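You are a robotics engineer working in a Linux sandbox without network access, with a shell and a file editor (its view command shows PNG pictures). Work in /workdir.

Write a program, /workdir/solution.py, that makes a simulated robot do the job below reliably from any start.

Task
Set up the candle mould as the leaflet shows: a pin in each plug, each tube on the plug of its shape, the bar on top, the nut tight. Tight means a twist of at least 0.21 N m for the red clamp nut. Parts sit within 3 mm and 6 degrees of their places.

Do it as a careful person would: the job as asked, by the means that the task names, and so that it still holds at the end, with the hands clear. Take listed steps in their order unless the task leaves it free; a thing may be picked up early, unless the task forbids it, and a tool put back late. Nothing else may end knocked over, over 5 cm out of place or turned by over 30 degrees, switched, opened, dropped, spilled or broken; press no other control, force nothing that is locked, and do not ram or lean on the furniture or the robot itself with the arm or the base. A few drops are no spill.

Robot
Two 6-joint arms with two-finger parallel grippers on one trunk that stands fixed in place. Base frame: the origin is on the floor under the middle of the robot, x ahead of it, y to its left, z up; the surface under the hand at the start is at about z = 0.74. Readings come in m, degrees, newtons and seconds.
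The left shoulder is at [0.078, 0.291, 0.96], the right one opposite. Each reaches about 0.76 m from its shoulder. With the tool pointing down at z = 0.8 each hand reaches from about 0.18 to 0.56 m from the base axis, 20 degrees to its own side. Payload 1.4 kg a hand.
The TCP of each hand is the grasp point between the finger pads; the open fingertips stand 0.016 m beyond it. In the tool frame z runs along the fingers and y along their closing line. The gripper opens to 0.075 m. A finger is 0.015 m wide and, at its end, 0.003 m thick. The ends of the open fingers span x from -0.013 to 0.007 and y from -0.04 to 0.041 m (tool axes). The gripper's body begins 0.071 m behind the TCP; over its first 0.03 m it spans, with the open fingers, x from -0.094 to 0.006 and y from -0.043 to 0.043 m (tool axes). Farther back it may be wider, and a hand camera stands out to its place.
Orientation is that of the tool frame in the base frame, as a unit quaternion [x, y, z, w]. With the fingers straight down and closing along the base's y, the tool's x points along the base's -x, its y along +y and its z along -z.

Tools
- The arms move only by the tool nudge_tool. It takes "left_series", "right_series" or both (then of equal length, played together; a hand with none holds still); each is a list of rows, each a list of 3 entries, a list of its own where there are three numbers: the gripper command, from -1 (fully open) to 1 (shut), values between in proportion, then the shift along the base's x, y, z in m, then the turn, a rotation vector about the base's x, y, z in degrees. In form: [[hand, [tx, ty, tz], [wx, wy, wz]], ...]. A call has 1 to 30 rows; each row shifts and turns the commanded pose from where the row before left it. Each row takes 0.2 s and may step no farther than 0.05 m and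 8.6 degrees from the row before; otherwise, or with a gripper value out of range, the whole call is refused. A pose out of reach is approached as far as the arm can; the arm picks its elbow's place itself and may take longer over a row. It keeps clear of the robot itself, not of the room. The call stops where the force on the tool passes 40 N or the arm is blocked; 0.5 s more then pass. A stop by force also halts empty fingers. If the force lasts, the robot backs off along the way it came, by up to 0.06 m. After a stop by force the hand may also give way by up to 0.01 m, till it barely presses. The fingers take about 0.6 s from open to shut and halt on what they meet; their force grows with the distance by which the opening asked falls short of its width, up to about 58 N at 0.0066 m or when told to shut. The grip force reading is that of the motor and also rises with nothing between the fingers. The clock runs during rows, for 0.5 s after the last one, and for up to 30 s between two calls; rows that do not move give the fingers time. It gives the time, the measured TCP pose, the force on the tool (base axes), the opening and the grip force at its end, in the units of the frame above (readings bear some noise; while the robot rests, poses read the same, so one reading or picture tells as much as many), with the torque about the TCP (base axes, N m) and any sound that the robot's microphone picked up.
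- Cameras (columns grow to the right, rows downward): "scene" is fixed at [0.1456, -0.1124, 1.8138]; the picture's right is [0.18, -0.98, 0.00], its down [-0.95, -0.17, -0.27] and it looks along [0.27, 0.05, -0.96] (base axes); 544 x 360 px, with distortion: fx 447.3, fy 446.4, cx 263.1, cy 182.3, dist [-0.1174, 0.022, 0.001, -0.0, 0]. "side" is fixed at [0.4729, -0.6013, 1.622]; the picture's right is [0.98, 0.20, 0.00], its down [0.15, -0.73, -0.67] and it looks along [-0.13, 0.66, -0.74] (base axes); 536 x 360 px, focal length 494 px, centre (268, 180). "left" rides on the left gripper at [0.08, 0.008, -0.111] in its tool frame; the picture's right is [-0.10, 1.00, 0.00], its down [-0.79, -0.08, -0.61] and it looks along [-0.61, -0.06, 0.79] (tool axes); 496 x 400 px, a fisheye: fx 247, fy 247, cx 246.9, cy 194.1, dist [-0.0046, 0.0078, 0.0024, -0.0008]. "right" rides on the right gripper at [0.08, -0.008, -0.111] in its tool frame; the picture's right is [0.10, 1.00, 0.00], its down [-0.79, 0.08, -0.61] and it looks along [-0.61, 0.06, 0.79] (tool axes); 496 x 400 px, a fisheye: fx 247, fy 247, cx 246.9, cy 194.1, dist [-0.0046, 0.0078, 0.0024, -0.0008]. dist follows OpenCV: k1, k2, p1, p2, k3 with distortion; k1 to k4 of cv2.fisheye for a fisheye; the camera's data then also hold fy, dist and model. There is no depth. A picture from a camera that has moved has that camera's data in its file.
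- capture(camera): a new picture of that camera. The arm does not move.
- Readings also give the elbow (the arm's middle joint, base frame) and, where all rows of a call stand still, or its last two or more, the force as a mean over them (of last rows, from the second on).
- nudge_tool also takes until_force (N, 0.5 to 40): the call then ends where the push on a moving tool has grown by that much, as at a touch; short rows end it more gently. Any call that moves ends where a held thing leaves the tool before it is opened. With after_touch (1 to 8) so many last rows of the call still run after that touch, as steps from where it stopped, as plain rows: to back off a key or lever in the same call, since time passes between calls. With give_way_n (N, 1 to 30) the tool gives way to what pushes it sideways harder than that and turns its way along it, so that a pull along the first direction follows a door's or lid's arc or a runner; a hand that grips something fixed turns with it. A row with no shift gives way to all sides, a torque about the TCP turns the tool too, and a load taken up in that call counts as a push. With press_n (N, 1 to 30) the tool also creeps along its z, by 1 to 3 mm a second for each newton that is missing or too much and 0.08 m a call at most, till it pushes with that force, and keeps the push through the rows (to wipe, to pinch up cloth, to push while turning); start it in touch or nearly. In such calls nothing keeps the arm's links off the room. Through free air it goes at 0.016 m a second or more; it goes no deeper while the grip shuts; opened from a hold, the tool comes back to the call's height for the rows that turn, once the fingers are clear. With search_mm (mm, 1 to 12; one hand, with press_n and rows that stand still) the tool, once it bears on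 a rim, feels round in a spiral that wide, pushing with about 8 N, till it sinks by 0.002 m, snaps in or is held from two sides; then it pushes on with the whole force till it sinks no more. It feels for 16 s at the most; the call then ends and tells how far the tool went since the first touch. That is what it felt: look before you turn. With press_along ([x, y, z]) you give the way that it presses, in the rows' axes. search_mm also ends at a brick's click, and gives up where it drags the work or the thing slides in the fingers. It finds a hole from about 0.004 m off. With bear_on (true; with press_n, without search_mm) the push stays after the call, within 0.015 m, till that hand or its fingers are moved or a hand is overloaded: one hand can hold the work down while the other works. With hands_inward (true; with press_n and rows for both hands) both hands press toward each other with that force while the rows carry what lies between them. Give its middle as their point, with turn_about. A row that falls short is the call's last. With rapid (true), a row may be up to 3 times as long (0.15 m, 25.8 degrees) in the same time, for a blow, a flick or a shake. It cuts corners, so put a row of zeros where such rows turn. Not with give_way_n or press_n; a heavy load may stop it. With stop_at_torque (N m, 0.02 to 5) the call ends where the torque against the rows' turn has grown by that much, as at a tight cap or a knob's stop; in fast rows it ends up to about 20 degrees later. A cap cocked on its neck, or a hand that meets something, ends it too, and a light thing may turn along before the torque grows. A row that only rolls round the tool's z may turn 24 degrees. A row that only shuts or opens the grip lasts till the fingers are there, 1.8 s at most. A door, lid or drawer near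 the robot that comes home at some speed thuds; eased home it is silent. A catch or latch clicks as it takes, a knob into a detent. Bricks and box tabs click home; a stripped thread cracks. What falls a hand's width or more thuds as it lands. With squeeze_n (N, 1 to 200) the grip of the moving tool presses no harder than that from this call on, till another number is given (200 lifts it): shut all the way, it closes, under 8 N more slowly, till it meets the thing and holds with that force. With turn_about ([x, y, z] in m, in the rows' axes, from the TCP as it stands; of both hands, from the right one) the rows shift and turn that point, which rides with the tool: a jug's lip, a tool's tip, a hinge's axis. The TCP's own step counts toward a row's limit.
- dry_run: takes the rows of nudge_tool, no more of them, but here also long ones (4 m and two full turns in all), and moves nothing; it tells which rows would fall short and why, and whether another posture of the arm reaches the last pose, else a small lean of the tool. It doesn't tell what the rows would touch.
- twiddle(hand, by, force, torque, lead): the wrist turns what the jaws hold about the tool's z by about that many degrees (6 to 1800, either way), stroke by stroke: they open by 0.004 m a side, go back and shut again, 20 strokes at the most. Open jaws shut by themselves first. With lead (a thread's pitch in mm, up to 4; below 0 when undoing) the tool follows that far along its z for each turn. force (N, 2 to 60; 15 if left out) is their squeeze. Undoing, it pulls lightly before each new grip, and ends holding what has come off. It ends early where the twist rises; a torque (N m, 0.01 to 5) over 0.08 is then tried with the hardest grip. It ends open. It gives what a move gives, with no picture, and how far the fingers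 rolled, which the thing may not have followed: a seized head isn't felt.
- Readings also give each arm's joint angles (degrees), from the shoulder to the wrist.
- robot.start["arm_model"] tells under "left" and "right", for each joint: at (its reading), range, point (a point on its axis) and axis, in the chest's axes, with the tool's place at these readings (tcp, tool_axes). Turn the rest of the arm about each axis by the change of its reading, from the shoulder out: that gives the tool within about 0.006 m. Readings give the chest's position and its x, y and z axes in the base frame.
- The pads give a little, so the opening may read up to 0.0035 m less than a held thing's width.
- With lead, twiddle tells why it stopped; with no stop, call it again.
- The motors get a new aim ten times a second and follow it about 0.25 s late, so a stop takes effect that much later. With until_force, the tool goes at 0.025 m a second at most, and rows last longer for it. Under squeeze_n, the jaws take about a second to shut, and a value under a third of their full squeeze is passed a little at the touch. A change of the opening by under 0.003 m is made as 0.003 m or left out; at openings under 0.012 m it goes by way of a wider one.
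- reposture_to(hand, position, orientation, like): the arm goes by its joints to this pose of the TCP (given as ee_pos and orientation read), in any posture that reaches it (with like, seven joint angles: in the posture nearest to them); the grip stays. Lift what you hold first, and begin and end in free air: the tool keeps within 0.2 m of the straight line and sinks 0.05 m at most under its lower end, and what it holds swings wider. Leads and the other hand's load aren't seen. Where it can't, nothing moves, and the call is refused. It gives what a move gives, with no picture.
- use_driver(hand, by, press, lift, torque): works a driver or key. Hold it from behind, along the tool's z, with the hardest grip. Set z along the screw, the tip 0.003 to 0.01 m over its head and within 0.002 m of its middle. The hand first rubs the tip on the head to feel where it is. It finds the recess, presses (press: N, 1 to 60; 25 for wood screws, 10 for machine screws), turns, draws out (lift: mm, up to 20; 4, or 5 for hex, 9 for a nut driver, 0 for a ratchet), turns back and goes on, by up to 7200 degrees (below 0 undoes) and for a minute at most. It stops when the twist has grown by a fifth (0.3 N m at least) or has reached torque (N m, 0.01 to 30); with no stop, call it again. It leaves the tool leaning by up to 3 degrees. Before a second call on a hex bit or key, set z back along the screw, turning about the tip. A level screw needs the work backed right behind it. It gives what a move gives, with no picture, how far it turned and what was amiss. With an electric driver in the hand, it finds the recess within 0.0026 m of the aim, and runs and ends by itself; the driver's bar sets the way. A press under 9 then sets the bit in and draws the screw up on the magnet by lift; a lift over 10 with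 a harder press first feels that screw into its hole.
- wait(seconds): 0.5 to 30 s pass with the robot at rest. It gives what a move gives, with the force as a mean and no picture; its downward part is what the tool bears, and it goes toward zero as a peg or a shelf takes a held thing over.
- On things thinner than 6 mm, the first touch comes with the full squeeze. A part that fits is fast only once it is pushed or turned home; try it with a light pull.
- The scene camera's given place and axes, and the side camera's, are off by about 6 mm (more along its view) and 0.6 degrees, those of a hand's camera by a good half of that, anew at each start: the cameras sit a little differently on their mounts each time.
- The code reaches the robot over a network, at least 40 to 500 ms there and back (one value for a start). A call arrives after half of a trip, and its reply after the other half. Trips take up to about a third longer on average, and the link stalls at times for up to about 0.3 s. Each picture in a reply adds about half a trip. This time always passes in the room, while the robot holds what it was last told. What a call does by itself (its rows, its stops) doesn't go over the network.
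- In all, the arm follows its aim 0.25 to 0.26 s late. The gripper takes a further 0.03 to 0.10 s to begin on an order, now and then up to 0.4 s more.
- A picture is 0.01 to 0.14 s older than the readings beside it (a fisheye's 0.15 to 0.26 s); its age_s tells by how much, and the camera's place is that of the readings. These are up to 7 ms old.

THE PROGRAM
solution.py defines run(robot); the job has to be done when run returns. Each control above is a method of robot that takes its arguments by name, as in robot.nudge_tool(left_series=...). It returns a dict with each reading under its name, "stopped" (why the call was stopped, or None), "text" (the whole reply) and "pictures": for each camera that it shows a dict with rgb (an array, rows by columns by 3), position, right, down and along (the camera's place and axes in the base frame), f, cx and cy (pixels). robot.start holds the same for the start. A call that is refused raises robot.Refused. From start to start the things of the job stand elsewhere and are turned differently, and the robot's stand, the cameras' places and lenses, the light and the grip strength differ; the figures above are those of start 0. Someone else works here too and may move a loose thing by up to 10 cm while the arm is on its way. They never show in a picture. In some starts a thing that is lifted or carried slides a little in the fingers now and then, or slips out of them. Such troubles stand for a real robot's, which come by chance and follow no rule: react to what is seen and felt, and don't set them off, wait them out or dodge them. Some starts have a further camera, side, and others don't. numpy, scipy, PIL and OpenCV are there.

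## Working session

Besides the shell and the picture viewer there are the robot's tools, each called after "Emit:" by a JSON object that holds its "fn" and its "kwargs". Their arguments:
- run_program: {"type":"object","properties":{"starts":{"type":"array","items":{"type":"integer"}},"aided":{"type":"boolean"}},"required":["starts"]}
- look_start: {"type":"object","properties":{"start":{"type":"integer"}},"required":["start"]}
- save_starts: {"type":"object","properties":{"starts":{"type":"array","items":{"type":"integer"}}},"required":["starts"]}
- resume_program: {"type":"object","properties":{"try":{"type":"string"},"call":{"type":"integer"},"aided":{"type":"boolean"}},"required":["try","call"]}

Start 0 reads:
time: 0.0
left_ee_pos: [0.2977, 0.1507, 0.9998]
left_orientation: [0.001, 1.0, -0.005, 0.002]
left_ft_force: [0.2, 0.8, -0.1]
left_wrist_torque: [-0.01, -0.01, 0.03]
left_finger_gap: 0.075
left_grip_force: 0.0
left_joint angles: [27.7, 9.9, 0.0, 89.3, 80.4, 89.5, 27.6]
left_elbow: [0.118, 0.2701, 1.22]
right_ee_pos: [0.2808, -0.4392, 1.0057]
right_orientation: [0.002, 1.0, -0.003, 0.005]
right_ft_force: [0.7, -0.8, -1.1]
right_wrist_torque: [0.01, -0.01, 0.02]
right_finger_gap: 0.075
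right_grip_force: 0.0
right_joint angles: [-27.7, 5.6, 0.0, 92.8, 81.0, 90.1, -27.5]
right_elbow: [0.1, -0.3209, 1.2231]
chest position: [0.0001, 0.0, 0.9599]
chest axes: [[1.0, 0.0, 0.0], [0.0, 1.0, 0.0], [0.0, 0.0, 1.0]]
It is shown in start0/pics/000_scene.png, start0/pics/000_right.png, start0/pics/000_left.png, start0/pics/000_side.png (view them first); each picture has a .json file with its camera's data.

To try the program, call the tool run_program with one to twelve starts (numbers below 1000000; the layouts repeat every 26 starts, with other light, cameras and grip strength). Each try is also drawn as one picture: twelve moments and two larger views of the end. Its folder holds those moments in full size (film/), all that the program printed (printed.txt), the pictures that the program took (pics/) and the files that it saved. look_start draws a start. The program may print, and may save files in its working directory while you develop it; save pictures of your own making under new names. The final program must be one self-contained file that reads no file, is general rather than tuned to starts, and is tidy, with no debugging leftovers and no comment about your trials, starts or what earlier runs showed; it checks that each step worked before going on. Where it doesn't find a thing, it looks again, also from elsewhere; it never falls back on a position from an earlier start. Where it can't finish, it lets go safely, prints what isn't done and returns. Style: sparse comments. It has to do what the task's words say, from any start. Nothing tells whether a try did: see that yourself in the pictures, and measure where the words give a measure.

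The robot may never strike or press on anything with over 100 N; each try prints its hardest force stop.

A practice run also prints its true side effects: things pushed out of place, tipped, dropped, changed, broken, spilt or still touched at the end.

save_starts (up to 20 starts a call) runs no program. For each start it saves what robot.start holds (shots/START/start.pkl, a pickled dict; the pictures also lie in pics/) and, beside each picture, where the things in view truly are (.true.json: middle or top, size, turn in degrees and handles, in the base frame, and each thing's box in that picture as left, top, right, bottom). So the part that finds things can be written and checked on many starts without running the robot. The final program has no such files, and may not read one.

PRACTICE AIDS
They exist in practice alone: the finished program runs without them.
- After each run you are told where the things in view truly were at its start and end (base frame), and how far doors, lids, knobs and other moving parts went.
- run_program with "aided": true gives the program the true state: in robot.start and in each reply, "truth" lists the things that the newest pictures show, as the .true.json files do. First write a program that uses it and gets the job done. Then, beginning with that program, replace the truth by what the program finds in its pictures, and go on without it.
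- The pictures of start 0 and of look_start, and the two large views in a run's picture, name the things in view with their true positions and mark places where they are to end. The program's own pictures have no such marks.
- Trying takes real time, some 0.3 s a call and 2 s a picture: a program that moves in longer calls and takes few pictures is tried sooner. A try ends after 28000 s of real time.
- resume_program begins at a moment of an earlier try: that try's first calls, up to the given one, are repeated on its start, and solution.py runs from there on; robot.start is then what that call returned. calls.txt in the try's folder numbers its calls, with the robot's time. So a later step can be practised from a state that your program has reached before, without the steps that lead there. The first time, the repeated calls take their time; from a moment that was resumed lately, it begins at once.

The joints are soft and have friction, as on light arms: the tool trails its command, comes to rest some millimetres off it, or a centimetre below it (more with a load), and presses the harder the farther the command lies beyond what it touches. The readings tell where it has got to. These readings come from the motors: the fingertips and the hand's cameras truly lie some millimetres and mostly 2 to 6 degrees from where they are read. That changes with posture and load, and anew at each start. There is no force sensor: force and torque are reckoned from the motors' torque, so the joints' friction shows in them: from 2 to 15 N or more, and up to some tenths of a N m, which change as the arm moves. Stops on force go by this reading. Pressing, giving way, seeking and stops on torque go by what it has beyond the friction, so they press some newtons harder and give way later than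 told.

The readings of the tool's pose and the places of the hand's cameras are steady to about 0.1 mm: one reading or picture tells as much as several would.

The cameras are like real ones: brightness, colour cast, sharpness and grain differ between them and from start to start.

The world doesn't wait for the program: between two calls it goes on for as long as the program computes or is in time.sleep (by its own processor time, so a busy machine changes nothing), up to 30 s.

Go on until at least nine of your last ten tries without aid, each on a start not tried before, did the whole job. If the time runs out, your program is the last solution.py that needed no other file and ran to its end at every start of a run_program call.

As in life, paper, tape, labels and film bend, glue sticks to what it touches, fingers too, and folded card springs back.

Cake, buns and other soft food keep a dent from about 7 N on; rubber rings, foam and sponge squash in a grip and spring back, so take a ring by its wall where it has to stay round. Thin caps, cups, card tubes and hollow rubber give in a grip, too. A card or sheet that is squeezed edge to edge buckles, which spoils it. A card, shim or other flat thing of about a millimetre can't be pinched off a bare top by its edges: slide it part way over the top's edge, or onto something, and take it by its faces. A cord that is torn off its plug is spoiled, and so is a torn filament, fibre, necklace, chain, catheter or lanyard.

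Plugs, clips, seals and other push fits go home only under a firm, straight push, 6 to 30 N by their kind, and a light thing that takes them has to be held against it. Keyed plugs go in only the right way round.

```bash
cd /workdir; ls -laR . | head -50; for f in start0/pics/*.json; do echo $f; cat $f; echo; done; nproc; free -g; python3 -V; pip list 2>/dev/null
```

```text
.:
total 16
drwxr-xr-x  4 agent agent 4096 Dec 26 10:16 .
drwxr-xr-x 22 root  root  4096 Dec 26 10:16 ..
drwxr-xr-x  2 agent agent 4096 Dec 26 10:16 pics
drwxr-xr-x  3 agent agent 4096 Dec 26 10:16 start0

./pics:
total 8
drwxr-xr-x 2 agent agent 4096 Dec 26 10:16 .
drwxr-xr-x 4 agent agent 4096 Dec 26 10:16 ..

./start0:
total 12
drwxr-xr-x 3 agent agent 4096 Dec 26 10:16 .
drwxr-xr-x 4 agent agent 4096 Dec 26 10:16 ..
drwxr-xr-x 2 agent agent 4096 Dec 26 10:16 pics

./start0/pics:
total 1288
drwxr-xr-x 2 agent agent   4096 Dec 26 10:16 .
drwxr-xr-x 3 agent agent   4096 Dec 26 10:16 ..
-rw-r--r-- 1 agent agent    276 Jan  1  1970 000_left.json
-rw-r--r-- 1 agent agent 335375 Jan  1  1970 000_left.png
-rw-r--r-- 1 agent agent    277 Jan  1  1970 000_right.json
-rw-r--r-- 1 agent agent 301100 Jan  1  1970 000_right.png
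-rw-r--r-- 1 agent agent    273 Jan  1  1970 000_scene.json
-rw-r--r-- 1 agent agent 350546 Jan  1  1970 000_scene.png
-rw-r--r-- 1 agent agent    197 Jan  1  1970 000_side.json
-rw-r--r-- 1 agent agent 301031 Jan  1  1970 000_side.png
start0/pics/000_left.json
{"position": [0.2168, 0.1599, 1.1107], "right": [0.1011, 0.9949, -0.0091], "down": [0.7842, -0.074, 0.6162], "along": [0.6123, -0.0695, -0.7876], "f": 247.0, "cx": 246.9, "cy": 194.1, "fy": 247.0, "dist": [-0.0046, 0.0078, 0.0024, -0.0008], "model": "fisheye", "age_s": 0.178}
start0/pics/000_right.json
{"position": [0.1999, -0.4459, 1.1162], "right": [-0.0926, 0.9957, -0.0047], "down": [0.7816, 0.0757, 0.6191], "along": [0.6169, 0.0536, -0.7853], "f": 247.0, "cx": 246.9, "cy": 194.1, "fy": 247.0, "dist": [-0.0046, 0.0078, 0.0024, -0.0008], "model": "fisheye", "age_s": 0.211}
start0/pics/000_scene.json
{"position": [0.1456, -0.1124, 1.8138], "right": [0.1771, -0.9842, 0.0], "down": [-0.9475, -0.1705, -0.2704], "along": [0.2661, 0.0479, -0.9628], "f": 447.3, "cx": 263.1, "cy": 182.3, "fy": 446.4, "dist": [-0.1174, 0.022, 0.001, -0.0, 0], "model": "radial", "age_s": 0.113}
start0/pics/000_side.json
{"position": [0.4729, -0.6013, 1.622], "right": [0.9804, 0.1969, 0.0], "down": [0.1464, -0.7291, -0.6685], "along": [-0.1316, 0.6554, -0.7437], "f": 494.5, "cx": 268.0, "cy": 180.0, "age_s": 0.069}
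2
               total        used        free      shared  buff/cache   available
Mem:               3           0           3           0           0           3
Swap:              0           0           0
Python 3.13.15
```

View /workdir/start0/pics/000_scene.png

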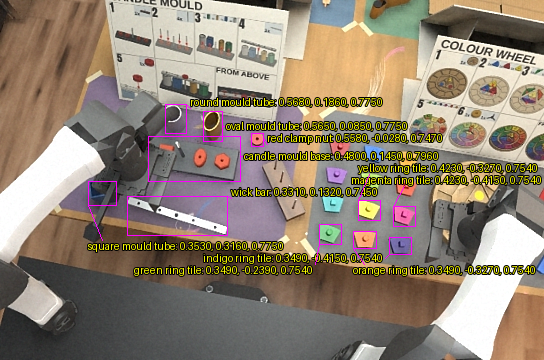

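View /workdir/start0/pics/000_right.png

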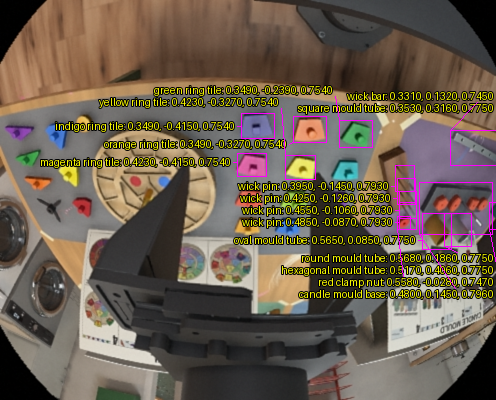

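View /workdir/start0/pics/000_left.png

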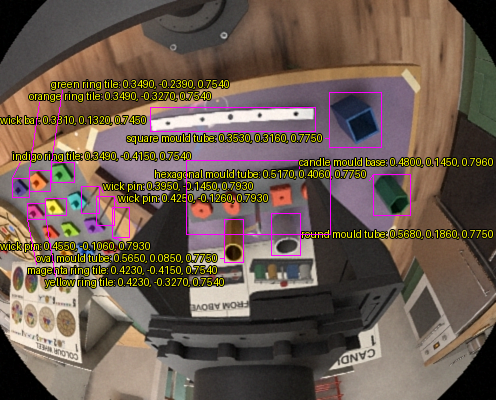

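View /workdir/start0/pics/000_side.png

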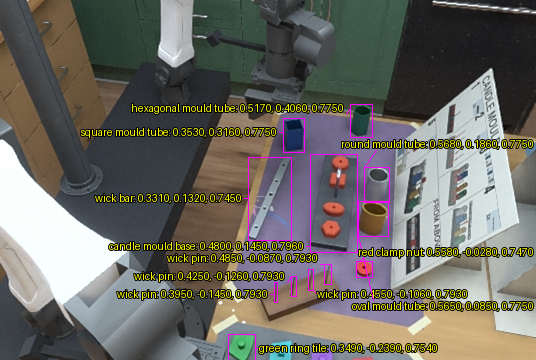

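Emit:
{"fn": "save_starts", "kwargs": {"starts": [0,1,2,3,4,5,6,7,8,9,10,11,12,13,14,15,16,17,18,19]}}

```text
shots/0: start.pkl, pics/000_scene.true.json, pics/000_right.true.json, pics/000_left.true.json, pics/000_side.true.json
shots/1: start.pkl, pics/000_scene.true.json, pics/000_right.true.json, pics/000_left.true.json, pics/000_side.true.json
shots/2: start.pkl, pics/000_scene.true.json, pics/000_right.true.json, pics/000_left.true.json, pics/000_side.true.json
shots/3: start.pkl, pics/000_scene.true.json, pics/000_right.true.json, pics/000_left.true.json, pics/000_side.true.json
shots/4: start.pkl, pics/000_scene.true.json, pics/000_right.true.json, pics/000_left.true.json, pics/000_side.true.json
shots/5: start.pkl, pics/000_scene.true.json, pics/000_right.true.json, pics/000_left.true.json, pics/000_side.true.json
shots/6: start.pkl, pics/000_scene.true.json, pics/000_right.true.json, pics/000_left.true.json, pics/000_side.true.json
shots/7: start.pkl, pics/000_scene.true.json, pics/000_right.true.json, pics/000_left.true.json, pics/000_side.true.json
shots/8: start.pkl, pics/000_scene.true.json, pics/000_right.true.json, pics/000_left.true.json, pics/000_side.true.json
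shots/9: start.pkl, pics/000_scene.true.json, pics/000_right.true.json, pics/000_left.true.json, pics/000_side.true.json
shots/10: start.pkl, pics/000_scene.true.json, pics/000_right.true.json, pics/000_left.true.json, pics/000_side.true.json
shots/11: start.pkl, pics/000_scene.true.json, pics/000_right.true.json, pics/000_left.true.json, pics/000_side.true.json
shots/12: start.pkl, pics/000_scene.true.json, pics/000_right.true.json, pics/000_left.true.json, pics/000_side.true.json
shots/13: start.pkl, pics/000_scene.true.json, pics/000_right.true.json, pics/000_left.true.json, pics/000_side.true.json
shots/14: start.pkl, pics/000_scene.true.json, pics/000_right.true.json, pics/000_left.true.json, pics/000_side.true.json
shots/15: start.pkl, pics/000_scene.true.json, pics/000_right.true.json, pics/000_left.true.json, pics/000_side.true.json
shots/16: start.pkl, pics/000_scene.true.json, pics/000_right.true.json, pics/000_left.true.json, pics/000_side.true.json
shots/17: start.pkl, pics/000_scene.true.json, pics/000_right.true.json, pics/000_left.true.json, pics/000_side.true.json
shots/18: start.pkl, pics/000_scene.true.json, pics/000_right.true.json, pics/000_left.true.json, pics/000_side.true.json
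shots/19: start.pkl, pics/000_scene.true.json, pics/000_right.true.json, pics/000_left.true.json, pics/000_side.true.json
```

```bash
cd /workdir; python3 -c "
import numpy, scipy, PIL, cv2; print(numpy.__version__, scipy.__version__, PIL.__version__, cv2.__version__)"; ls shots shots/0 shots/0/pics; cat shots/0/pics/000_scene.true.json
```

```text
2.3.5 1.16.1 12.3.0 4.12.0
shots:
0
1
10
11
12
13
14
15
16
17
18
19
2
3
4
5
6
7
8
9

shots/0:
pics
start.pkl

shots/0/pics:
000_left.json
000_left.png
000_left.true.json
000_right.json
000_right.png
000_right.true.json
000_scene.json
000_scene.png
000_scene.true.json
000_side.json
000_side.png
000_side.true.json
{"time_s": 0.0, "things": [{"name": "wick pin", "centre": [0.395, -0.145, 0.793], "size": [0.004, 0.004, 0.09], "yaw": -57.0, "tilt": 2, "foot_top_z": [0.748, 0.838]}, {"name": "wick pin", "centre": [0.425, -0.126, 0.793], "size": [0.004, 0.004, 0.09], "yaw": -57.0, "tilt": 2, "foot_top_z": [0.748, 0.838]}, {"name": "wick pin", "centre": [0.455, -0.106, 0.793], "size": [0.004, 0.004, 0.09], "yaw": -57.0, "tilt": 2, "foot_top_z": [0.748, 0.838]}, {"name": "wick pin", "centre": [0.485, -0.087, 0.793], "size": [0.004, 0.004, 0.09], "yaw": -57.0, "tilt": 2, "foot_top_z": [0.748, 0.838]}, {"name": "round mould tube", "centre": [0.568, 0.186, 0.775], "size": [0.046, 0.046, 0.07], "yaw": 140.0, "tilt": 0, "foot_top_z": [0.74, 0.81], "box": [165, 104, 186, 133]}, {"name": "square mould tube", "centre": [0.353, 0.316, 0.775], "size": [0.042, 0.042, 0.07], "yaw": 22.0, "tilt": 0, "foot_top_z": [0.74, 0.81], "box": [88, 181, 116, 205]}, {"name": "oval mould tube", "centre": [0.565, 0.085, 0.775], "size": [0.036, 0.053, 0.07], "yaw": -101.0, "tilt": 0, "foot_top_z": [0.74, 0.81], "box": [203, 111, 222, 141]}, {"name": "hexagonal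 mould tube", "centre": [0.517, 0.406, 0.775], "size": [0.043, 0.05, 0.07], "yaw": 115.0, "tilt": 0, "foot_top_z": [0.74, 0.81]}, {"name": "wick bar", "centre": [0.331, 0.132, 0.745], "size": [0.256, 0.018, 0.01], "yaw": 83.0, "tilt": 0, "foot_top_z": [0.74, 0.75], "box": [127, 196, 227, 235]}, {"name": "red clamp nut", "centre": [0.558, -0.028, 0.747], "size": [0.032, 0.032, 0.015], "yaw": -121.0, "tilt": 0, "foot_top_z": [0.74, 0.755], "box": [251, 133, 263, 146]}, {"name": "indigo ring tile", "centre": [0.349, -0.415, 0.754], "size": [0.054, 0.038, 0.028], "yaw": -82.0, "tilt": 0, "foot_top_z": [0.74, 0.768], "box": [389, 237, 411, 254]}, {"name": "orange ring tile", "centre": [0.349, -0.327, 0.754], "size": [0.054, 0.038, 0.028], "yaw": -82.0, "tilt": 0, "foot_top_z": [0.74, 0.768], "box": [353, 231, 376, 248]}, {"name": "magenta ring tile", "centre": [0.423, -0.415, 0.754], "size": [0.054, 0.038, 0.028], "yaw": -98.0, "tilt": 0, "foot_top_z": [0.74, 0.768], "box": [393, 206, 415, 226]}, {"name": "candle mould base", "centre": [0.48, 0.145, 0.796], "size": [0.27, 0.08, 0.112], "yaw": -90.0, "tilt": 0, "foot_top_z": [0.74, 0.852], "box": [148, 136, 240, 181]}, {"name": "yellow ring tile", "centre": [0.423, -0.327, 0.754], "size": [0.054, 0.038, 0.028], "yaw": -98.0, "tilt": 0, "foot_top_z": [0.74, 0.768], "box": [358, 200, 380, 220]}, {"name": "green ring tile", "centre": [0.349, -0.239, 0.754], "size": [0.054, 0.038, 0.028], "yaw": -98.0, "tilt": 0, "foot_top_z": [0.74, 0.768], "box": [319, 224, 341, 244]}]}
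```

Emit:
{"fn": "save_starts", "kwargs": {"starts": [20,21,22,23,24,25]}}

```text
shots/20: start.pkl, pics/000_scene.true.json, pics/000_right.true.json, pics/000_left.true.json, pics/000_side.true.json
shots/21: start.pkl, pics/000_scene.true.json, pics/000_right.true.json, pics/000_left.true.json, pics/000_side.true.json
shots/22: start.pkl, pics/000_scene.true.json, pics/000_right.true.json, pics/000_left.true.json, pics/000_side.true.json
shots/23: start.pkl, pics/000_scene.true.json, pics/000_right.true.json, pics/000_left.true.json, pics/000_side.true.json
shots/24: start.pkl, pics/000_scene.true.json, pics/000_right.true.json, pics/000_left.true.json, pics/000_side.true.json
shots/25: start.pkl, pics/000_scene.true.json, pics/000_right.true.json, pics/000_left.true.json, pics/000_side.true.json
```

```bash
cd /workdir; python3 -c "
import pickle, numpy as np
s=pickle.load(open('shots/0/start.pkl','rb'))
for k,v in s.items():
    if k=='pictures':
        for c,p in v.items(): print(c,{a:(b if a!='rgb' else b.shape) for a,b in p.items()})
    else: print(k,repr(v))
"
python3 -c "
import cv2
for n in ['scene','side','left','right']:
    im=cv2.imread('shots/0/pics/000_%s.png'%n)
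    cv2.imwrite('/tmp/%s.png'%n,cv2.resize(im,None,fx=3,fy=3,interpolation=cv2.INTER_CUBIC))
"
```

```text
stopped None
text 'time: 0.0\nleft_ee_pos: [0.2977, 0.1507, 0.9998]\nleft_orientation: [0.001, 1.0, -0.005, 0.002]\nleft_ft_force: [0.2, 0.8, -0.1]\nleft_wrist_torque: [-0.01, -0.01, 0.03]\nleft_finger_gap: 0.075\nleft_grip_force: 0.0\nleft_joint angles: [27.7, 9.9, 0.0, 89.3, 80.4, 89.5, 27.6]\nleft_elbow: [0.118, 0.2701, 1.22]\nright_ee_pos: [0.2808, -0.4392, 1.0057]\nright_orientation: [0.002, 1.0, -0.003, 0.005]\nright_ft_force: [0.7, -0.8, -1.1]\nright_wrist_torque: [0.01, -0.01, 0.02]\nright_finger_gap: 0.075\nright_grip_force: 0.0\nright_joint angles: [-27.7, 5.6, 0.0, 92.8, 81.0, 90.1, -27.5]\nright_elbow: [0.1, -0.3209, 1.2231]\nchest position: [0.0001, 0.0, 0.9599]\nchest axes: [[1.0, 0.0, 0.0], [0.0, 1.0, 0.0], [0.0, 0.0, 1.0]]'
time 0.0
left_ee_pos [0.2977, 0.1507, 0.9998]
left_orientation [0.001, 1.0, -0.005, 0.002]
left_ft_force [0.2, 0.8, -0.1]
left_wrist_torque [-0.01, -0.01, 0.03]
left_finger_gap 0.075
left_grip_force 0.0
left_joint angles [27.7, 9.9, 0.0, 89.3, 80.4, 89.5, 27.6]
left_elbow [0.118, 0.2701, 1.22]
right_ee_pos [0.2808, -0.4392, 1.0057]
right_orientation [0.002, 1.0, -0.003, 0.005]
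right_ft_force [0.7, -0.8, -1.1]
right_wrist_torque [0.01, -0.01, 0.02]
right_finger_gap 0.075
right_grip_force 0.0
right_joint angles [-27.7, 5.6, 0.0, 92.8, 81.0, 90.1, -27.5]
right_elbow [0.1, -0.3209, 1.2231]
chest position [0.0001, 0.0, 0.9599]
chest axes [[1.0, 0.0, 0.0], [0.0, 1.0, 0.0], [0.0, 0.0, 1.0]]
scene {'position': array([ 0.1456, -0.1124,  1.8138]), 'right': array([ 0.1771, -0.9842,  0.    ]), 'down': array([-0.9475, -0.1705, -0.2704]), 'along': array([ 0.2661,  0.0479, -0.9628]), 'f': 447.3, 'cx': 263.1, 'cy': 182.3, 'fy': 446.4, 'dist': array([-0.1174,  0.022 ,  0.001 , -0.    ,  0.    ]), 'model': 'radial', 'age_s': 0.113, 'rgb': (360, 544, 3)}
right {'position': array([ 0.1999, -0.4459,  1.1162]), 'right': array([-0.0926,  0.9957, -0.0047]), 'down': array([0.7816, 0.0757, 0.6191]), 'along': array([ 0.6169,  0.0536, -0.7853]), 'f': 247.0, 'cx': 246.9, 'cy': 194.1, 'fy': 247.0, 'dist': array([-0.0046,  0.0078,  0.0024, -0.0008]), 'model': 'fisheye', 'age_s': 0.211, 'rgb': (400, 496, 3)}
left {'position': array([0.2168, 0.1599, 1.1107]), 'right': array([ 0.1011,  0.9949, -0.0091]), 'down': array([ 0.7842, -0.074 ,  0.6162]), 'along': array([ 0.6123, -0.0695, -0.7876]), 'f': 247.0, 'cx': 246.9, 'cy': 194.1, 'fy': 247.0, 'dist': array([-0.0046,  0.0078,  0.0024, -0.0008]), 'model': 'fisheye', 'age_s': 0.178, 'rgb': (400, 496, 3)}
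side {'position': array([ 0.4729, -0.6013,  1.622 ]), 'right': array([0.9804, 0.1969, 0.    ]), 'down': array([ 0.1464, -0.7291, -0.6685]), 'along': array([-0.1316,  0.6554, -0.7437]), 'f': 494.5, 'cx': 268.0, 'cy': 180.0, 'age_s': 0.069, 'rgb': (360, 536, 3)}
arm_model {'left': {'at': [27.67, 9.89, 0.0, 89.27, 80.37, 89.52, 27.55], 'range': [[-148.0, 173.0], [-88.0, 118.0], [0.0, 0.0], [2.0, 175.0], [-88.0, 88.0], [2.0, 178.0], [-118.0, 118.0]], 'point': [[0.06, 0.3, -0.0409], [0.0777, 0.2907, 0.0], [0.0777, 0.2907, 0.0], [0.1179, 0.2696, 0.2601], [0.3405, 0.1528, 0.2803], [0.3761, 0.1342, 0.2066], [0.3412, 0.1522, 0.171]], 'axis': [[0.0, 0.0, -1.0], [0.4645, 0.8856, 0.0], [0.0, 0.0, 0.0], [0.4645, 0.8856, 0.0], [0.4645, 0.8856, 0.0], [0.8856, -0.4644, 0.0082], [-0.0034, 0.0112, 0.9999]], 'slides': [False, False, False, False, False, False, False], 'tcp': [0.2976, 0.1508, 0.0399], 'tool_axes': [[-1.0, 0.0022, -0.0034], [0.0022, 0.9999, -0.0112], [0.0034, -0.0112, -0.9999]]}, 'right': {'at': [-27.69, 5.58, 0.0, 92.84, 81.02, 90.06, -27.5], 'range': [[-148.0, 173.0], [-88.0, 118.0], [0.0, 0.0], [2.0, 175.0], [-88.0, 88.0], [2.0, 178.0], [-118.0, 118.0]], 'point': [[0.06, -0.3, -0.0409], [0.0777, -0.3093, 0.0], [0.0777, -0.3093, 0.0], [0.1005, -0.3212, 0.2627], [0.3228, -0.4379, 0.2862], [0.3584, -0.4566, 0.2126], [0.3238, -0.4385, 0.1769]], 'axis': [[0.0, 0.0, 1.0], [0.4647, 0.8854, 0.0], [0.0, 0.0, 0.0], [0.4647, 0.8854, 0.0], [0.4647, 0.8854, 0.0], [-0.8854, 0.4647, -0.0098], [0.0082, -0.0055, -1.0]], 'slides': [False, False, False, False, False, False, False], 'tcp': [0.2808, -0.4391, 0.0456], 'tool_axes': [[-1.0, 0.0034, -0.0082], [0.0035, 1.0, -0.0055], [0.0082, -0.0055, -1.0]]}}
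```

View /tmp/scene.png

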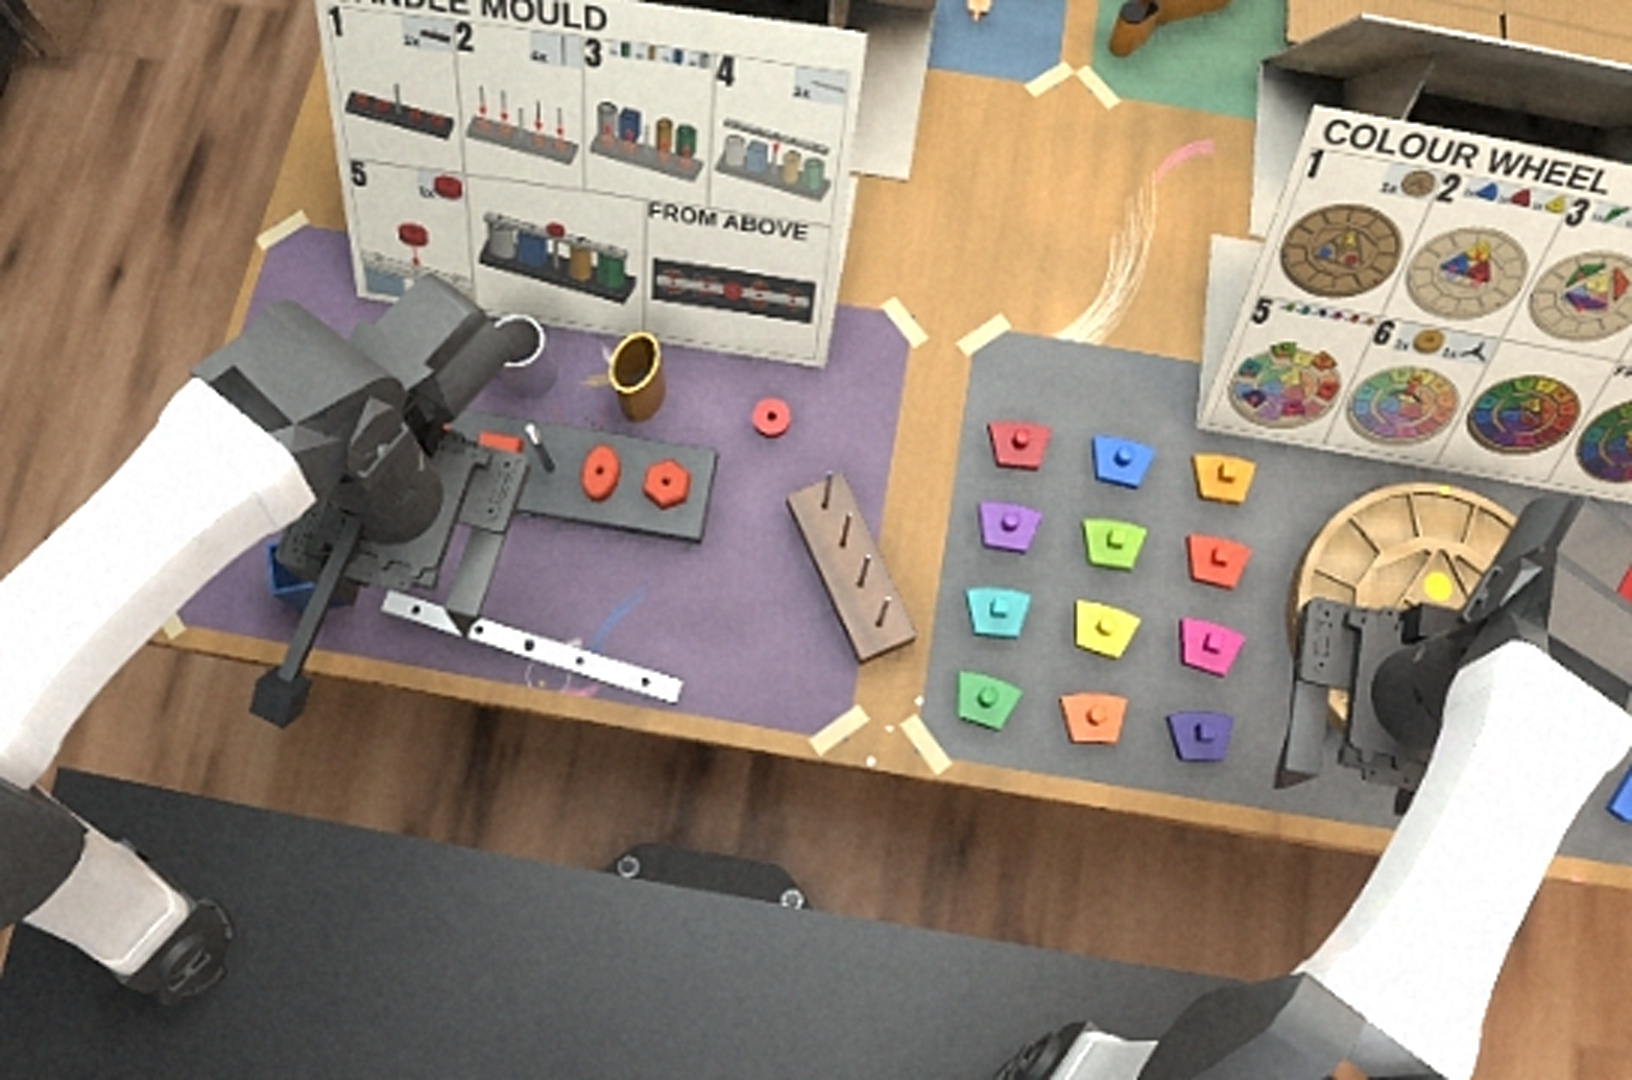

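View /tmp/left.png

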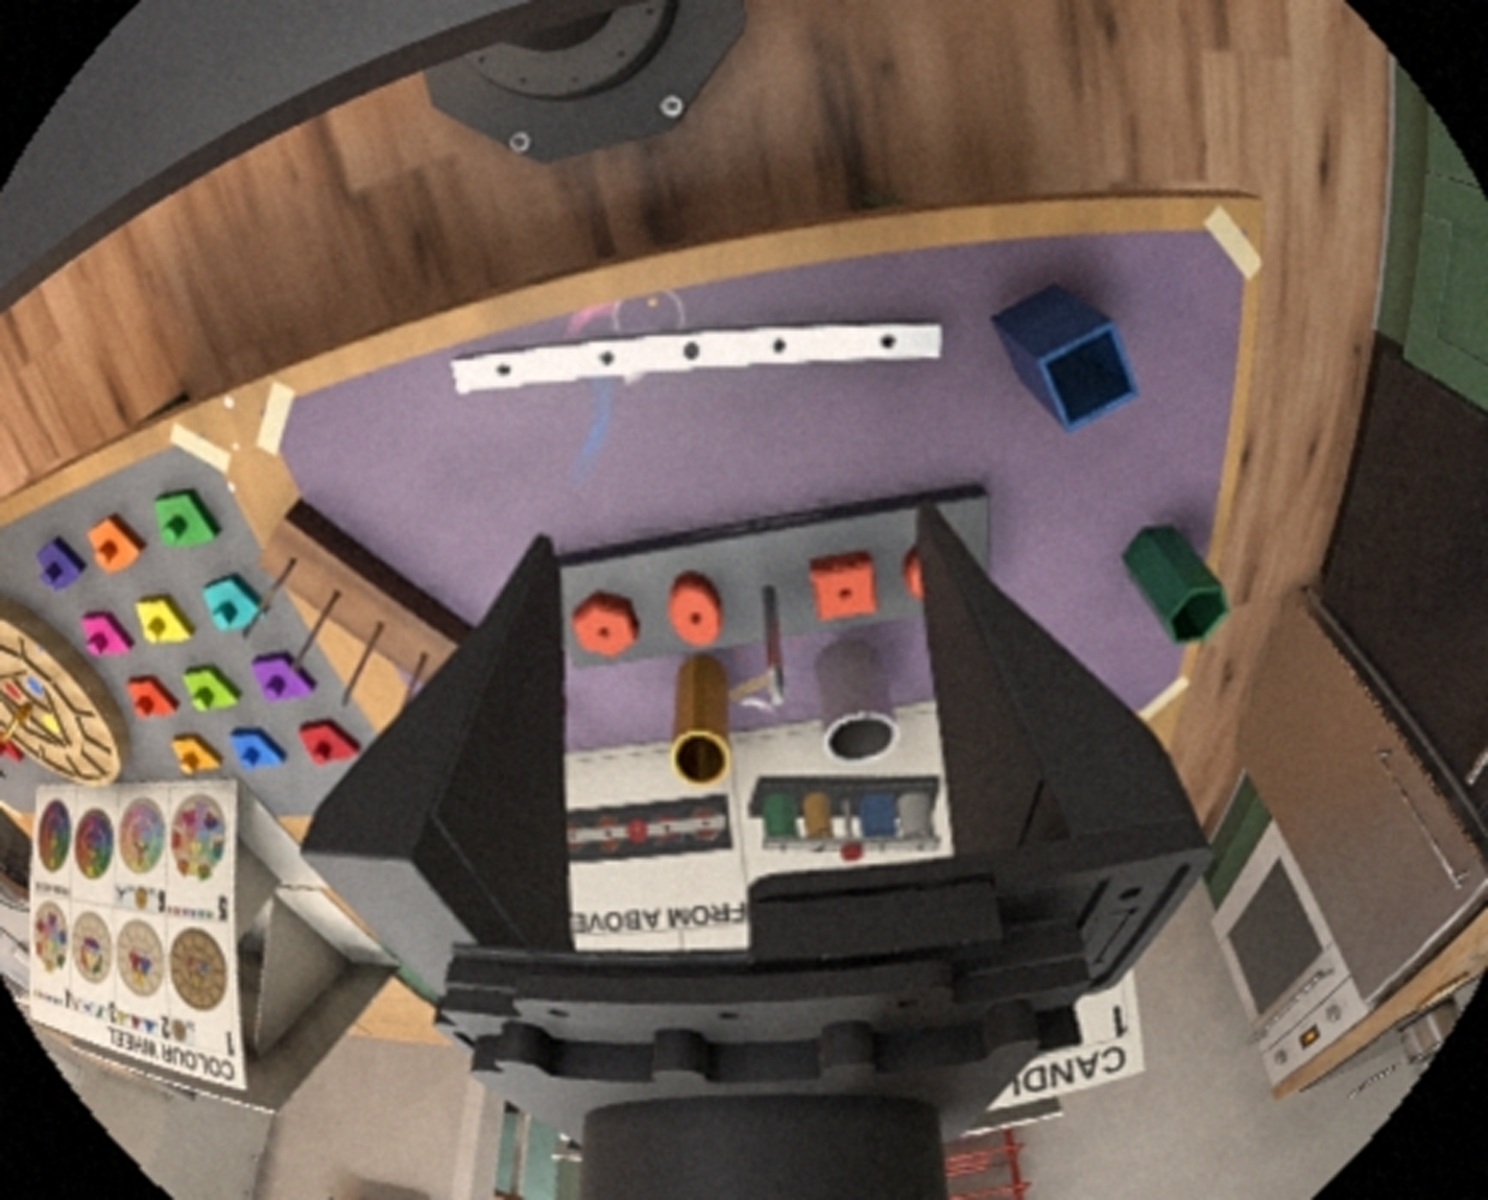

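```bash
cd /workdir; python3 -c "
import cv2, numpy as np
for k,rng in enumerate([range(0,9),range(9,18),range(18,26)]):
    ims=[]
    for s in rng:
        im=cv2.imread('shots/%d/pics/000_scene.png'%s)
        im=cv2.resize(im,(600,400),interpolation=cv2.INTER_CUBIC)
        cv2.putText(im,str(s),(5,390),0,1,(0,255,255),2)
        ims.append(im)
    while len(ims)<9: ims.append(ims[0]*0)
    cv2.imwrite('/tmp/m%d.png'%k,np.vstack([np.hstack(ims[i*3:i*3+3]) for i in range(3)]))
"
python3 - <<'E'
import json,glob,pickle
for s in range(26):
    th={}
    for f in glob.glob(f'/workdir/shots/{s}/pics/*.true.json'):
        for t in json.load(open(f))['things']:
            th[(t['name'],tuple(t['centre']))]=t
    st=pickle.load(open(f'/workdir/shots/{s}/start.pkl','rb'))
    print(s,list(st['pictures']),st['left_ee_pos'],st['right_ee_pos'],st['pictures']['scene']['position'],st['pictures']['scene']['f'])
    print('   ',' | '.join(f"{k[0].replace(' mould tube','').replace('candle mould ','').replace('red clamp ','').replace('wick ','')} {t['centre'][0]:.3f} {t['centre'][1]:.3f} y{t['yaw']:.0f}" for k,t in sorted(th.items()) if 'tile' not in k[0] and ('mould' in k[0] or 'wick' in k[0] or 'nut' in k[0])))
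E
```

```text
0 ['scene', 'right', 'left', 'side'] [0.2977, 0.1507, 0.9998] [0.2808, -0.4392, 1.0057] [ 0.1456 -0.1124  1.8138] 447.3
    base 0.480 0.145 y-90 | hexagonal 0.517 0.406 y115 | oval 0.565 0.085 y-101 | nut 0.558 -0.028 y-121 | round 0.568 0.186 y140 | square 0.353 0.316 y22 | bar 0.331 0.132 y83 | pin 0.395 -0.145 y-57 | pin 0.425 -0.126 y-57 | pin 0.455 -0.106 y-57 | pin 0.485 -0.087 y-57
1 ['scene', 'right', 'left', 'side'] [0.3194, 0.0948, 0.9638] [0.2472, -0.481, 0.9948] [0.1927 0.1131 1.7617] 447.3
    base 0.480 -0.055 y-90 | hexagonal 0.573 0.089 y-1 | oval 0.390 0.217 y42 | nut 0.324 -0.246 y-68 | round 0.600 0.209 y-155 | square 0.518 0.173 y175 | bar 0.358 -0.043 y-78 | pin 0.406 -0.287 y-97 | pin 0.442 -0.291 y-97 | pin 0.478 -0.295 y-97 | pin 0.514 -0.299 y-97
2 ['scene', 'right', 'left', 'side'] [0.3258, 0.2242, 0.9642] [0.2793, -0.4422, 0.9627] [ 0.178  -0.3309  1.7801] 437.4
    hexagonal 0.485 0.305 y-118 | oval 0.561 0.245 y-8 | nut 0.607 -0.093 y-137 | round 0.436 0.225 y-139 | square 0.642 0.305 y155 | bar 0.374 0.048 y98 | pin 0.380 -0.137 y-91 | pin 0.416 -0.138 y-91 | pin 0.452 -0.139 y-91 | pin 0.488 -0.140 y-91
3 ['scene', 'right', 'left', 'side'] [0.2575, 0.0965, 0.9985] [0.2475, -0.4802, 1.0057] [ 0.2258 -0.0163  1.7734] 441.9
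    hexagonal 0.384 0.259 y-27 | oval 0.619 0.004 y122 | nut 0.477 -0.280 y-178 | round 0.472 0.197 y-5 | square 0.542 0.207 y-42 | bar 0.374 -0.087 y-98 | pin 0.440 -0.191 y-96 | pin 0.476 -0.195 y-96 | pin 0.512 -0.198 y-96 | pin 0.548 -0.202 y-96
4 ['scene', 'right', 'left', 'side'] [0.261, 0.4637, 0.9622] [0.3063, -0.1324, 0.9643] [0.3435 0.3251 1.7497] 414.3
    hexagonal 0.742 0.239 y11 | oval 0.537 -0.127 y-49 | nut 0.596 -0.069 y-112 | round 0.398 0.075 y152 | square 0.769 0.143 y98 | bar 0.567 0.135 y-131 | pin 0.376 -0.024 y-145 | pin 0.397 -0.053 y-145 | pin 0.418 -0.083 y-145 | pin 0.438 -0.112 y-145 | pin block 0.408 -0.066 y-145
5 ['scene', 'right', 'left', 'side'] [0.2946, 0.1603, 1.0213] [0.2818, -0.4344, 1.0063] [ 0.0896 -0.3095  1.7681] 447.3
    hexagonal 0.443 0.245 y-5 | oval 0.355 0.279 y-74 | nut 0.571 -0.272 y48 | round 0.525 0.236 y152 | square 0.573 0.317 y62 | bar 0.327 0.081 y81 | pin 0.408 -0.150 y-96 | pin 0.444 -0.153 y-96 | pin 0.479 -0.157 y-96 | pin 0.515 -0.160 y-96
6 ['scene', 'right', 'left', 'side'] [0.304, 0.1347, 0.9647] [0.305, -0.1324, 1.0059] [0.6295 0.0818 2.0807] 447.3
    base 0.480 0.045 y-90 | hexagonal 0.454 0.245 y-25 | oval 0.358 0.221 y87 | nut 0.325 0.135 y92 | round 0.351 0.289 y129 | square 0.597 0.311 y-159 | bar 0.395 0.036 y-90 | pin 0.397 -0.196 y-73 | pin 0.431 -0.185 y-73 | pin 0.466 -0.175 y-73 | pin 0.500 -0.164 y-73 | pin block 0.447 -0.179 y-73
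7 ['scene', 'right', 'left', 'side'] [0.3088, 0.1312, 0.9645] [0.2664, -0.4619, 0.9624] [0.4116 0.1232 1.8388] 421.8
    base 0.480 0.045 y-90 | hexagonal 0.509 0.267 y140 | oval 0.678 0.303 y-87 | nut 0.568 0.002 y162 | round 0.564 0.079 y177 | square 0.385 0.258 y-17 | bar 0.384 -0.004 y-82 | pin 0.403 -0.180 y-110 | pin 0.437 -0.193 y-110 | pin 0.470 -0.205 y-110 | pin 0.504 -0.218 y-110
8 ['scene', 'right', 'left', 'side'] [0.26, 0.4704, 0.9909] [0.2667, -0.4562, 0.9948] [0.1299 0.0873 1.8186] 394.2
    hexagonal 0.351 0.221 y-87 | oval 0.553 0.171 y-105 | nut 0.541 -0.261 y30 | round 0.432 0.268 y111 | square 0.552 0.245 y-58 | bar 0.352 0.035 y-83 | pin 0.364 -0.192 y-102 | pin 0.399 -0.199 y-102 | pin 0.434 -0.207 y-102 | pin 0.470 -0.214 y-102
9 ['scene', 'right', 'left', 'side'] [0.3496, 0.2263, 0.9644] [0.3027, -0.1373, 1.0069] [0.6709 0.0472 1.6614] 403.2
    base 0.480 0.045 y-90 | hexagonal 0.338 0.215 y-46 | oval 0.552 0.276 y174 | nut 0.562 -0.145 y150 | round 0.564 0.143 y-28 | square 0.407 0.326 y-100 | bar 0.357 0.033 y-101 | pin 0.377 -0.147 y-99 | pin 0.413 -0.152 y-99 | pin 0.448 -0.158 y-99 | pin 0.484 -0.164 y-99 | pin block 0.430 -0.153 y-99
10 ['scene', 'right', 'left', 'side'] [0.2624, 0.4607, 1.0203] [0.2645, -0.4656, 0.9833] [ 0.2074 -0.2046  1.8155] 314.8
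    hexagonal 0.393 0.260 y113 | oval 0.609 0.227 y6 | nut 0.615 0.010 y-66 | round 0.464 0.187 y4 | square 0.542 0.257 y46 | bar 0.424 -0.008 y-104 | pin 0.393 -0.204 y-86 | pin 0.429 -0.202 y-86 | pin 0.465 -0.199 y-86 | pin 0.500 -0.196 y-86
11 ['scene', 'right', 'left', 'side'] [0.3432, 0.193, 0.9645] [0.3083, -0.1251, 1.0039] [0.5626 0.237  2.033 ] 447.3
    base 0.480 0.045 y-90 | hexagonal 0.322 0.320 y-173 | oval 0.439 0.224 y-131 | nut 0.321 -0.006 y49 | round 0.475 0.302 y59 | square 0.332 0.223 y30 | bar 0.392 0.041 y-91 | pin 0.363 -0.157 y-103 | pin 0.398 -0.165 y-103 | pin 0.433 -0.174 y-103 | pin 0.468 -0.182 y-103 | pin block 0.415 -0.168 y-103
12 ['scene', 'right', 'left', 'side'] [0.3698, 0.2361, 0.9644] [0.2921, -0.414, 0.9611] [ 0.1448 -0.2418  1.7629] 447.3
    base 0.480 0.095 y-90 | hexagonal 0.396 0.379 y-113 | oval 0.549 0.357 y-52 | nut 0.383 -0.186 y37 | round 0.464 0.283 y138 | square 0.338 0.285 y133 | bar 0.359 0.081 y69 | pin 0.410 -0.102 y-85 | pin 0.446 -0.099 y-85 | pin 0.482 -0.095 y-85 | pin 0.517 -0.092 y-85
13 ['scene', 'right', 'left', 'side'] [0.3426, 0.195, 0.9644] [0.2825, -0.4301, 0.961] [0.5975 0.1788 2.1392] 447.3
    base 0.530 0.095 y-90 | hexagonal 0.517 0.375 y-112 | oval 0.595 0.332 y-15 | nut 0.441 0.115 y88 | round 0.431 0.350 y91 | square 0.399 0.214 y-75 | bar 0.414 -0.050 y-96 | pin 0.481 -0.136 y-98 | pin 0.517 -0.142 y-98 | pin 0.552 -0.147 y-98 | pin 0.588 -0.152 y-98
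14 ['scene', 'right', 'left', 'side'] [0.2604, 0.4658, 0.9631] [0.2662, -0.4585, 0.9636] [0.171 0.021 1.82 ] 380.3
    hexagonal 0.384 0.235 y-98 | oval 0.577 0.273 y146 | nut 0.687 -0.310 y10 | round 0.484 0.221 y-62 | square 0.570 0.182 y47 | bar 0.436 -0.014 y-101 | pin 0.435 -0.208 y-98 | pin 0.470 -0.213 y-98 | pin 0.506 -0.219 y-98 | pin 0.542 -0.224 y-98
15 ['scene', 'right', 'left', 'side'] [0.3025, 0.1382, 0.9644] [0.2565, -0.4701, 0.9624] [ 0.1456 -0.2569  1.7409] 411.0
    base 0.480 0.045 y-90 | hexagonal 0.406 0.308 y87 | oval 0.568 0.068 y83 | nut 0.345 -0.232 y10 | round 0.362 0.208 y-13 | square 0.564 0.220 y-121 | bar 0.351 0.016 y-78 | pin 0.448 -0.236 y-64 | pin 0.480 -0.220 y-64 | pin 0.512 -0.204 y-64 | pin 0.545 -0.188 y-64
16 ['scene', 'right', 'left', 'side'] [0.2628, 0.4659, 0.9919] [0.2659, -0.4626, 0.9621] [0.1865 0.0045 1.8332] 377.6
    hexagonal 0.419 0.238 y-161 | oval 0.320 0.204 y11 | nut 0.575 -0.014 y-160 | round 0.572 0.169 y96 | square 0.523 0.280 y34 | bar 0.317 -0.073 y-94 | pin 0.382 -0.146 y-118 | pin 0.414 -0.163 y-118 | pin 0.446 -0.180 y-118 | pin 0.478 -0.196 y-118
17 ['scene', 'right', 'left', 'side'] [0.3021, 0.1417, 0.9643] [0.2758, -0.4447, 0.963] [0.419  0.0401 2.1566] 447.3
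    hexagonal 0.504 0.285 y120 | oval 0.569 0.171 y51 | nut 0.567 0.050 y164 | round 0.385 0.315 y-61 | square 0.357 0.232 y173 | bar 0.371 0.065 y76 | pin 0.391 -0.179 y-95 | pin 0.427 -0.183 y-95 | pin 0.463 -0.186 y-95 | pin 0.499 -0.189 y-95
18 ['scene', 'right', 'left', 'side'] [0.3006, 0.33, 1.0259] [0.3085, -0.3801, 0.9633] [ 0.3994 -0.1586  1.8532] 443.2
    hexagonal 0.562 0.408 y12 | oval 0.386 0.242 y-178 | nut 0.374 0.064 y36 | round 0.430 0.483 y51 | square 0.699 0.440 y-155 | bar 0.449 0.274 y-86 | pin 0.486 -0.032 y-120 | pin 0.517 -0.051 y-120 | pin 0.548 -0.069 y-120 | pin 0.579 -0.087 y-120
19 ['scene', 'right', 'left', 'side'] [0.2619, 0.4655, 0.9627] [0.2643, -0.4586, 1.0102] [0.1934 0.3905 1.802 ] 417.3
    hexagonal 0.715 0.194 y-124 | oval 0.593 0.211 y-98 | nut 0.333 -0.198 y169 | round 0.513 0.113 y27 | square 0.748 0.107 y-52 | bar 0.520 0.033 y-131 | pin 0.409 -0.115 y-158 | pin 0.423 -0.149 y-158 | pin 0.437 -0.182 y-158 | pin 0.450 -0.215 y-158
20 ['scene', 'right', 'left', 'side'] [0.2767, 0.4398, 0.9626] [0.2457, -0.4825, 1.008] [0.201  0.1251 1.8245] 363.1
    hexagonal 0.385 0.214 y-94 | oval 0.618 0.024 y121 | nut 0.615 -0.069 y13 | round 0.574 0.228 y-86 | square 0.498 0.186 y-43 | bar 0.406 -0.061 y-66 | pin 0.407 -0.247 y-92 | pin 0.443 -0.248 y-92 | pin 0.479 -0.249 y-92 | pin 0.515 -0.250 y-92
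21 ['scene', 'right', 'left', 'side'] [0.2597, 0.0809, 0.9942] [0.2543, -0.4709, 0.9637] [0.0534 0.1438 2.0748] 447.3
    hexagonal 0.537 0.236 y119 | oval 0.564 0.063 y-173 | nut 0.328 -0.158 y-25 | round 0.405 0.239 y59 | square 0.328 0.236 y41 | bar 0.371 0.041 y-86 | pin 0.465 -0.245 y-78 | pin 0.500 -0.238 y-78 | pin 0.535 -0.230 y-78 | pin 0.570 -0.223 y-78
22 ['scene', 'right', 'left', 'side'] [0.256, 0.4673, 1.0053] [0.2672, -0.4546, 0.9628] [ 0.1864 -0.0746  1.8261] 330.2
    hexagonal 0.319 0.269 y178 | oval 0.564 0.105 y-171 | nut 0.513 -0.222 y11 | round 0.551 0.289 y-77 | square 0.401 0.234 y32 | bar 0.365 -0.031 y112 | pin 0.460 -0.153 y-89 | pin 0.496 -0.152 y-89 | pin 0.532 -0.152 y-89 | pin 0.568 -0.151 y-89
23 ['scene', 'right', 'left', 'side'] [0.3127, 0.1199, 0.9934] [0.2543, -0.4744, 1.0103] [ 0.2421 -0.2504  1.7621] 404.5
    base 0.530 -0.005 y-90 | hexagonal 0.486 0.265 y21 | oval 0.617 -0.026 y-5 | nut 0.463 -0.298 y33 | round 0.517 0.182 y-53 | square 0.377 0.271 y122 | bar 0.397 0.058 y-76 | pin 0.403 -0.189 y-100 | pin 0.438 -0.196 y-100 | pin 0.474 -0.202 y-100 | pin 0.509 -0.208 y-100
24 ['scene', 'right', 'left', 'side'] [0.3273, 0.2677, 0.9636] [0.2876, -0.4235, 0.9617] [ 0.0948 -0.1373  1.751 ] 401.5
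    hexagonal 0.426 0.260 y20 | oval 0.577 0.360 y101 | nut 0.391 -0.192 y51 | round 0.511 0.287 y73 | square 0.437 0.356 y-103 | bar 0.407 0.048 y84 | pin 0.458 -0.128 y-88 | pin 0.494 -0.127 y-88 | pin 0.530 -0.126 y-88 | pin 0.566 -0.124 y-88
25 ['scene', 'right', 'left', 'side'] [0.2644, 0.4655, 1.0065] [0.3178, -0.0998, 0.965] [ 0.5781 -0.0638  1.7715] 348.7
    base 0.480 -0.005 y-90 | hexagonal 0.533 0.257 y67 | oval 0.457 0.192 y100 | nut 0.384 -0.161 y-126 | round 0.315 0.281 y-137 | square 0.684 0.276 y-84 | bar 0.354 0.013 y-83 | pin 0.374 -0.230 y-104 | pin 0.409 -0.238 y-104 | pin 0.443 -0.247 y-104 | pin 0.478 -0.256 y-104 | pin block 0.426 -0.241 y-104
```

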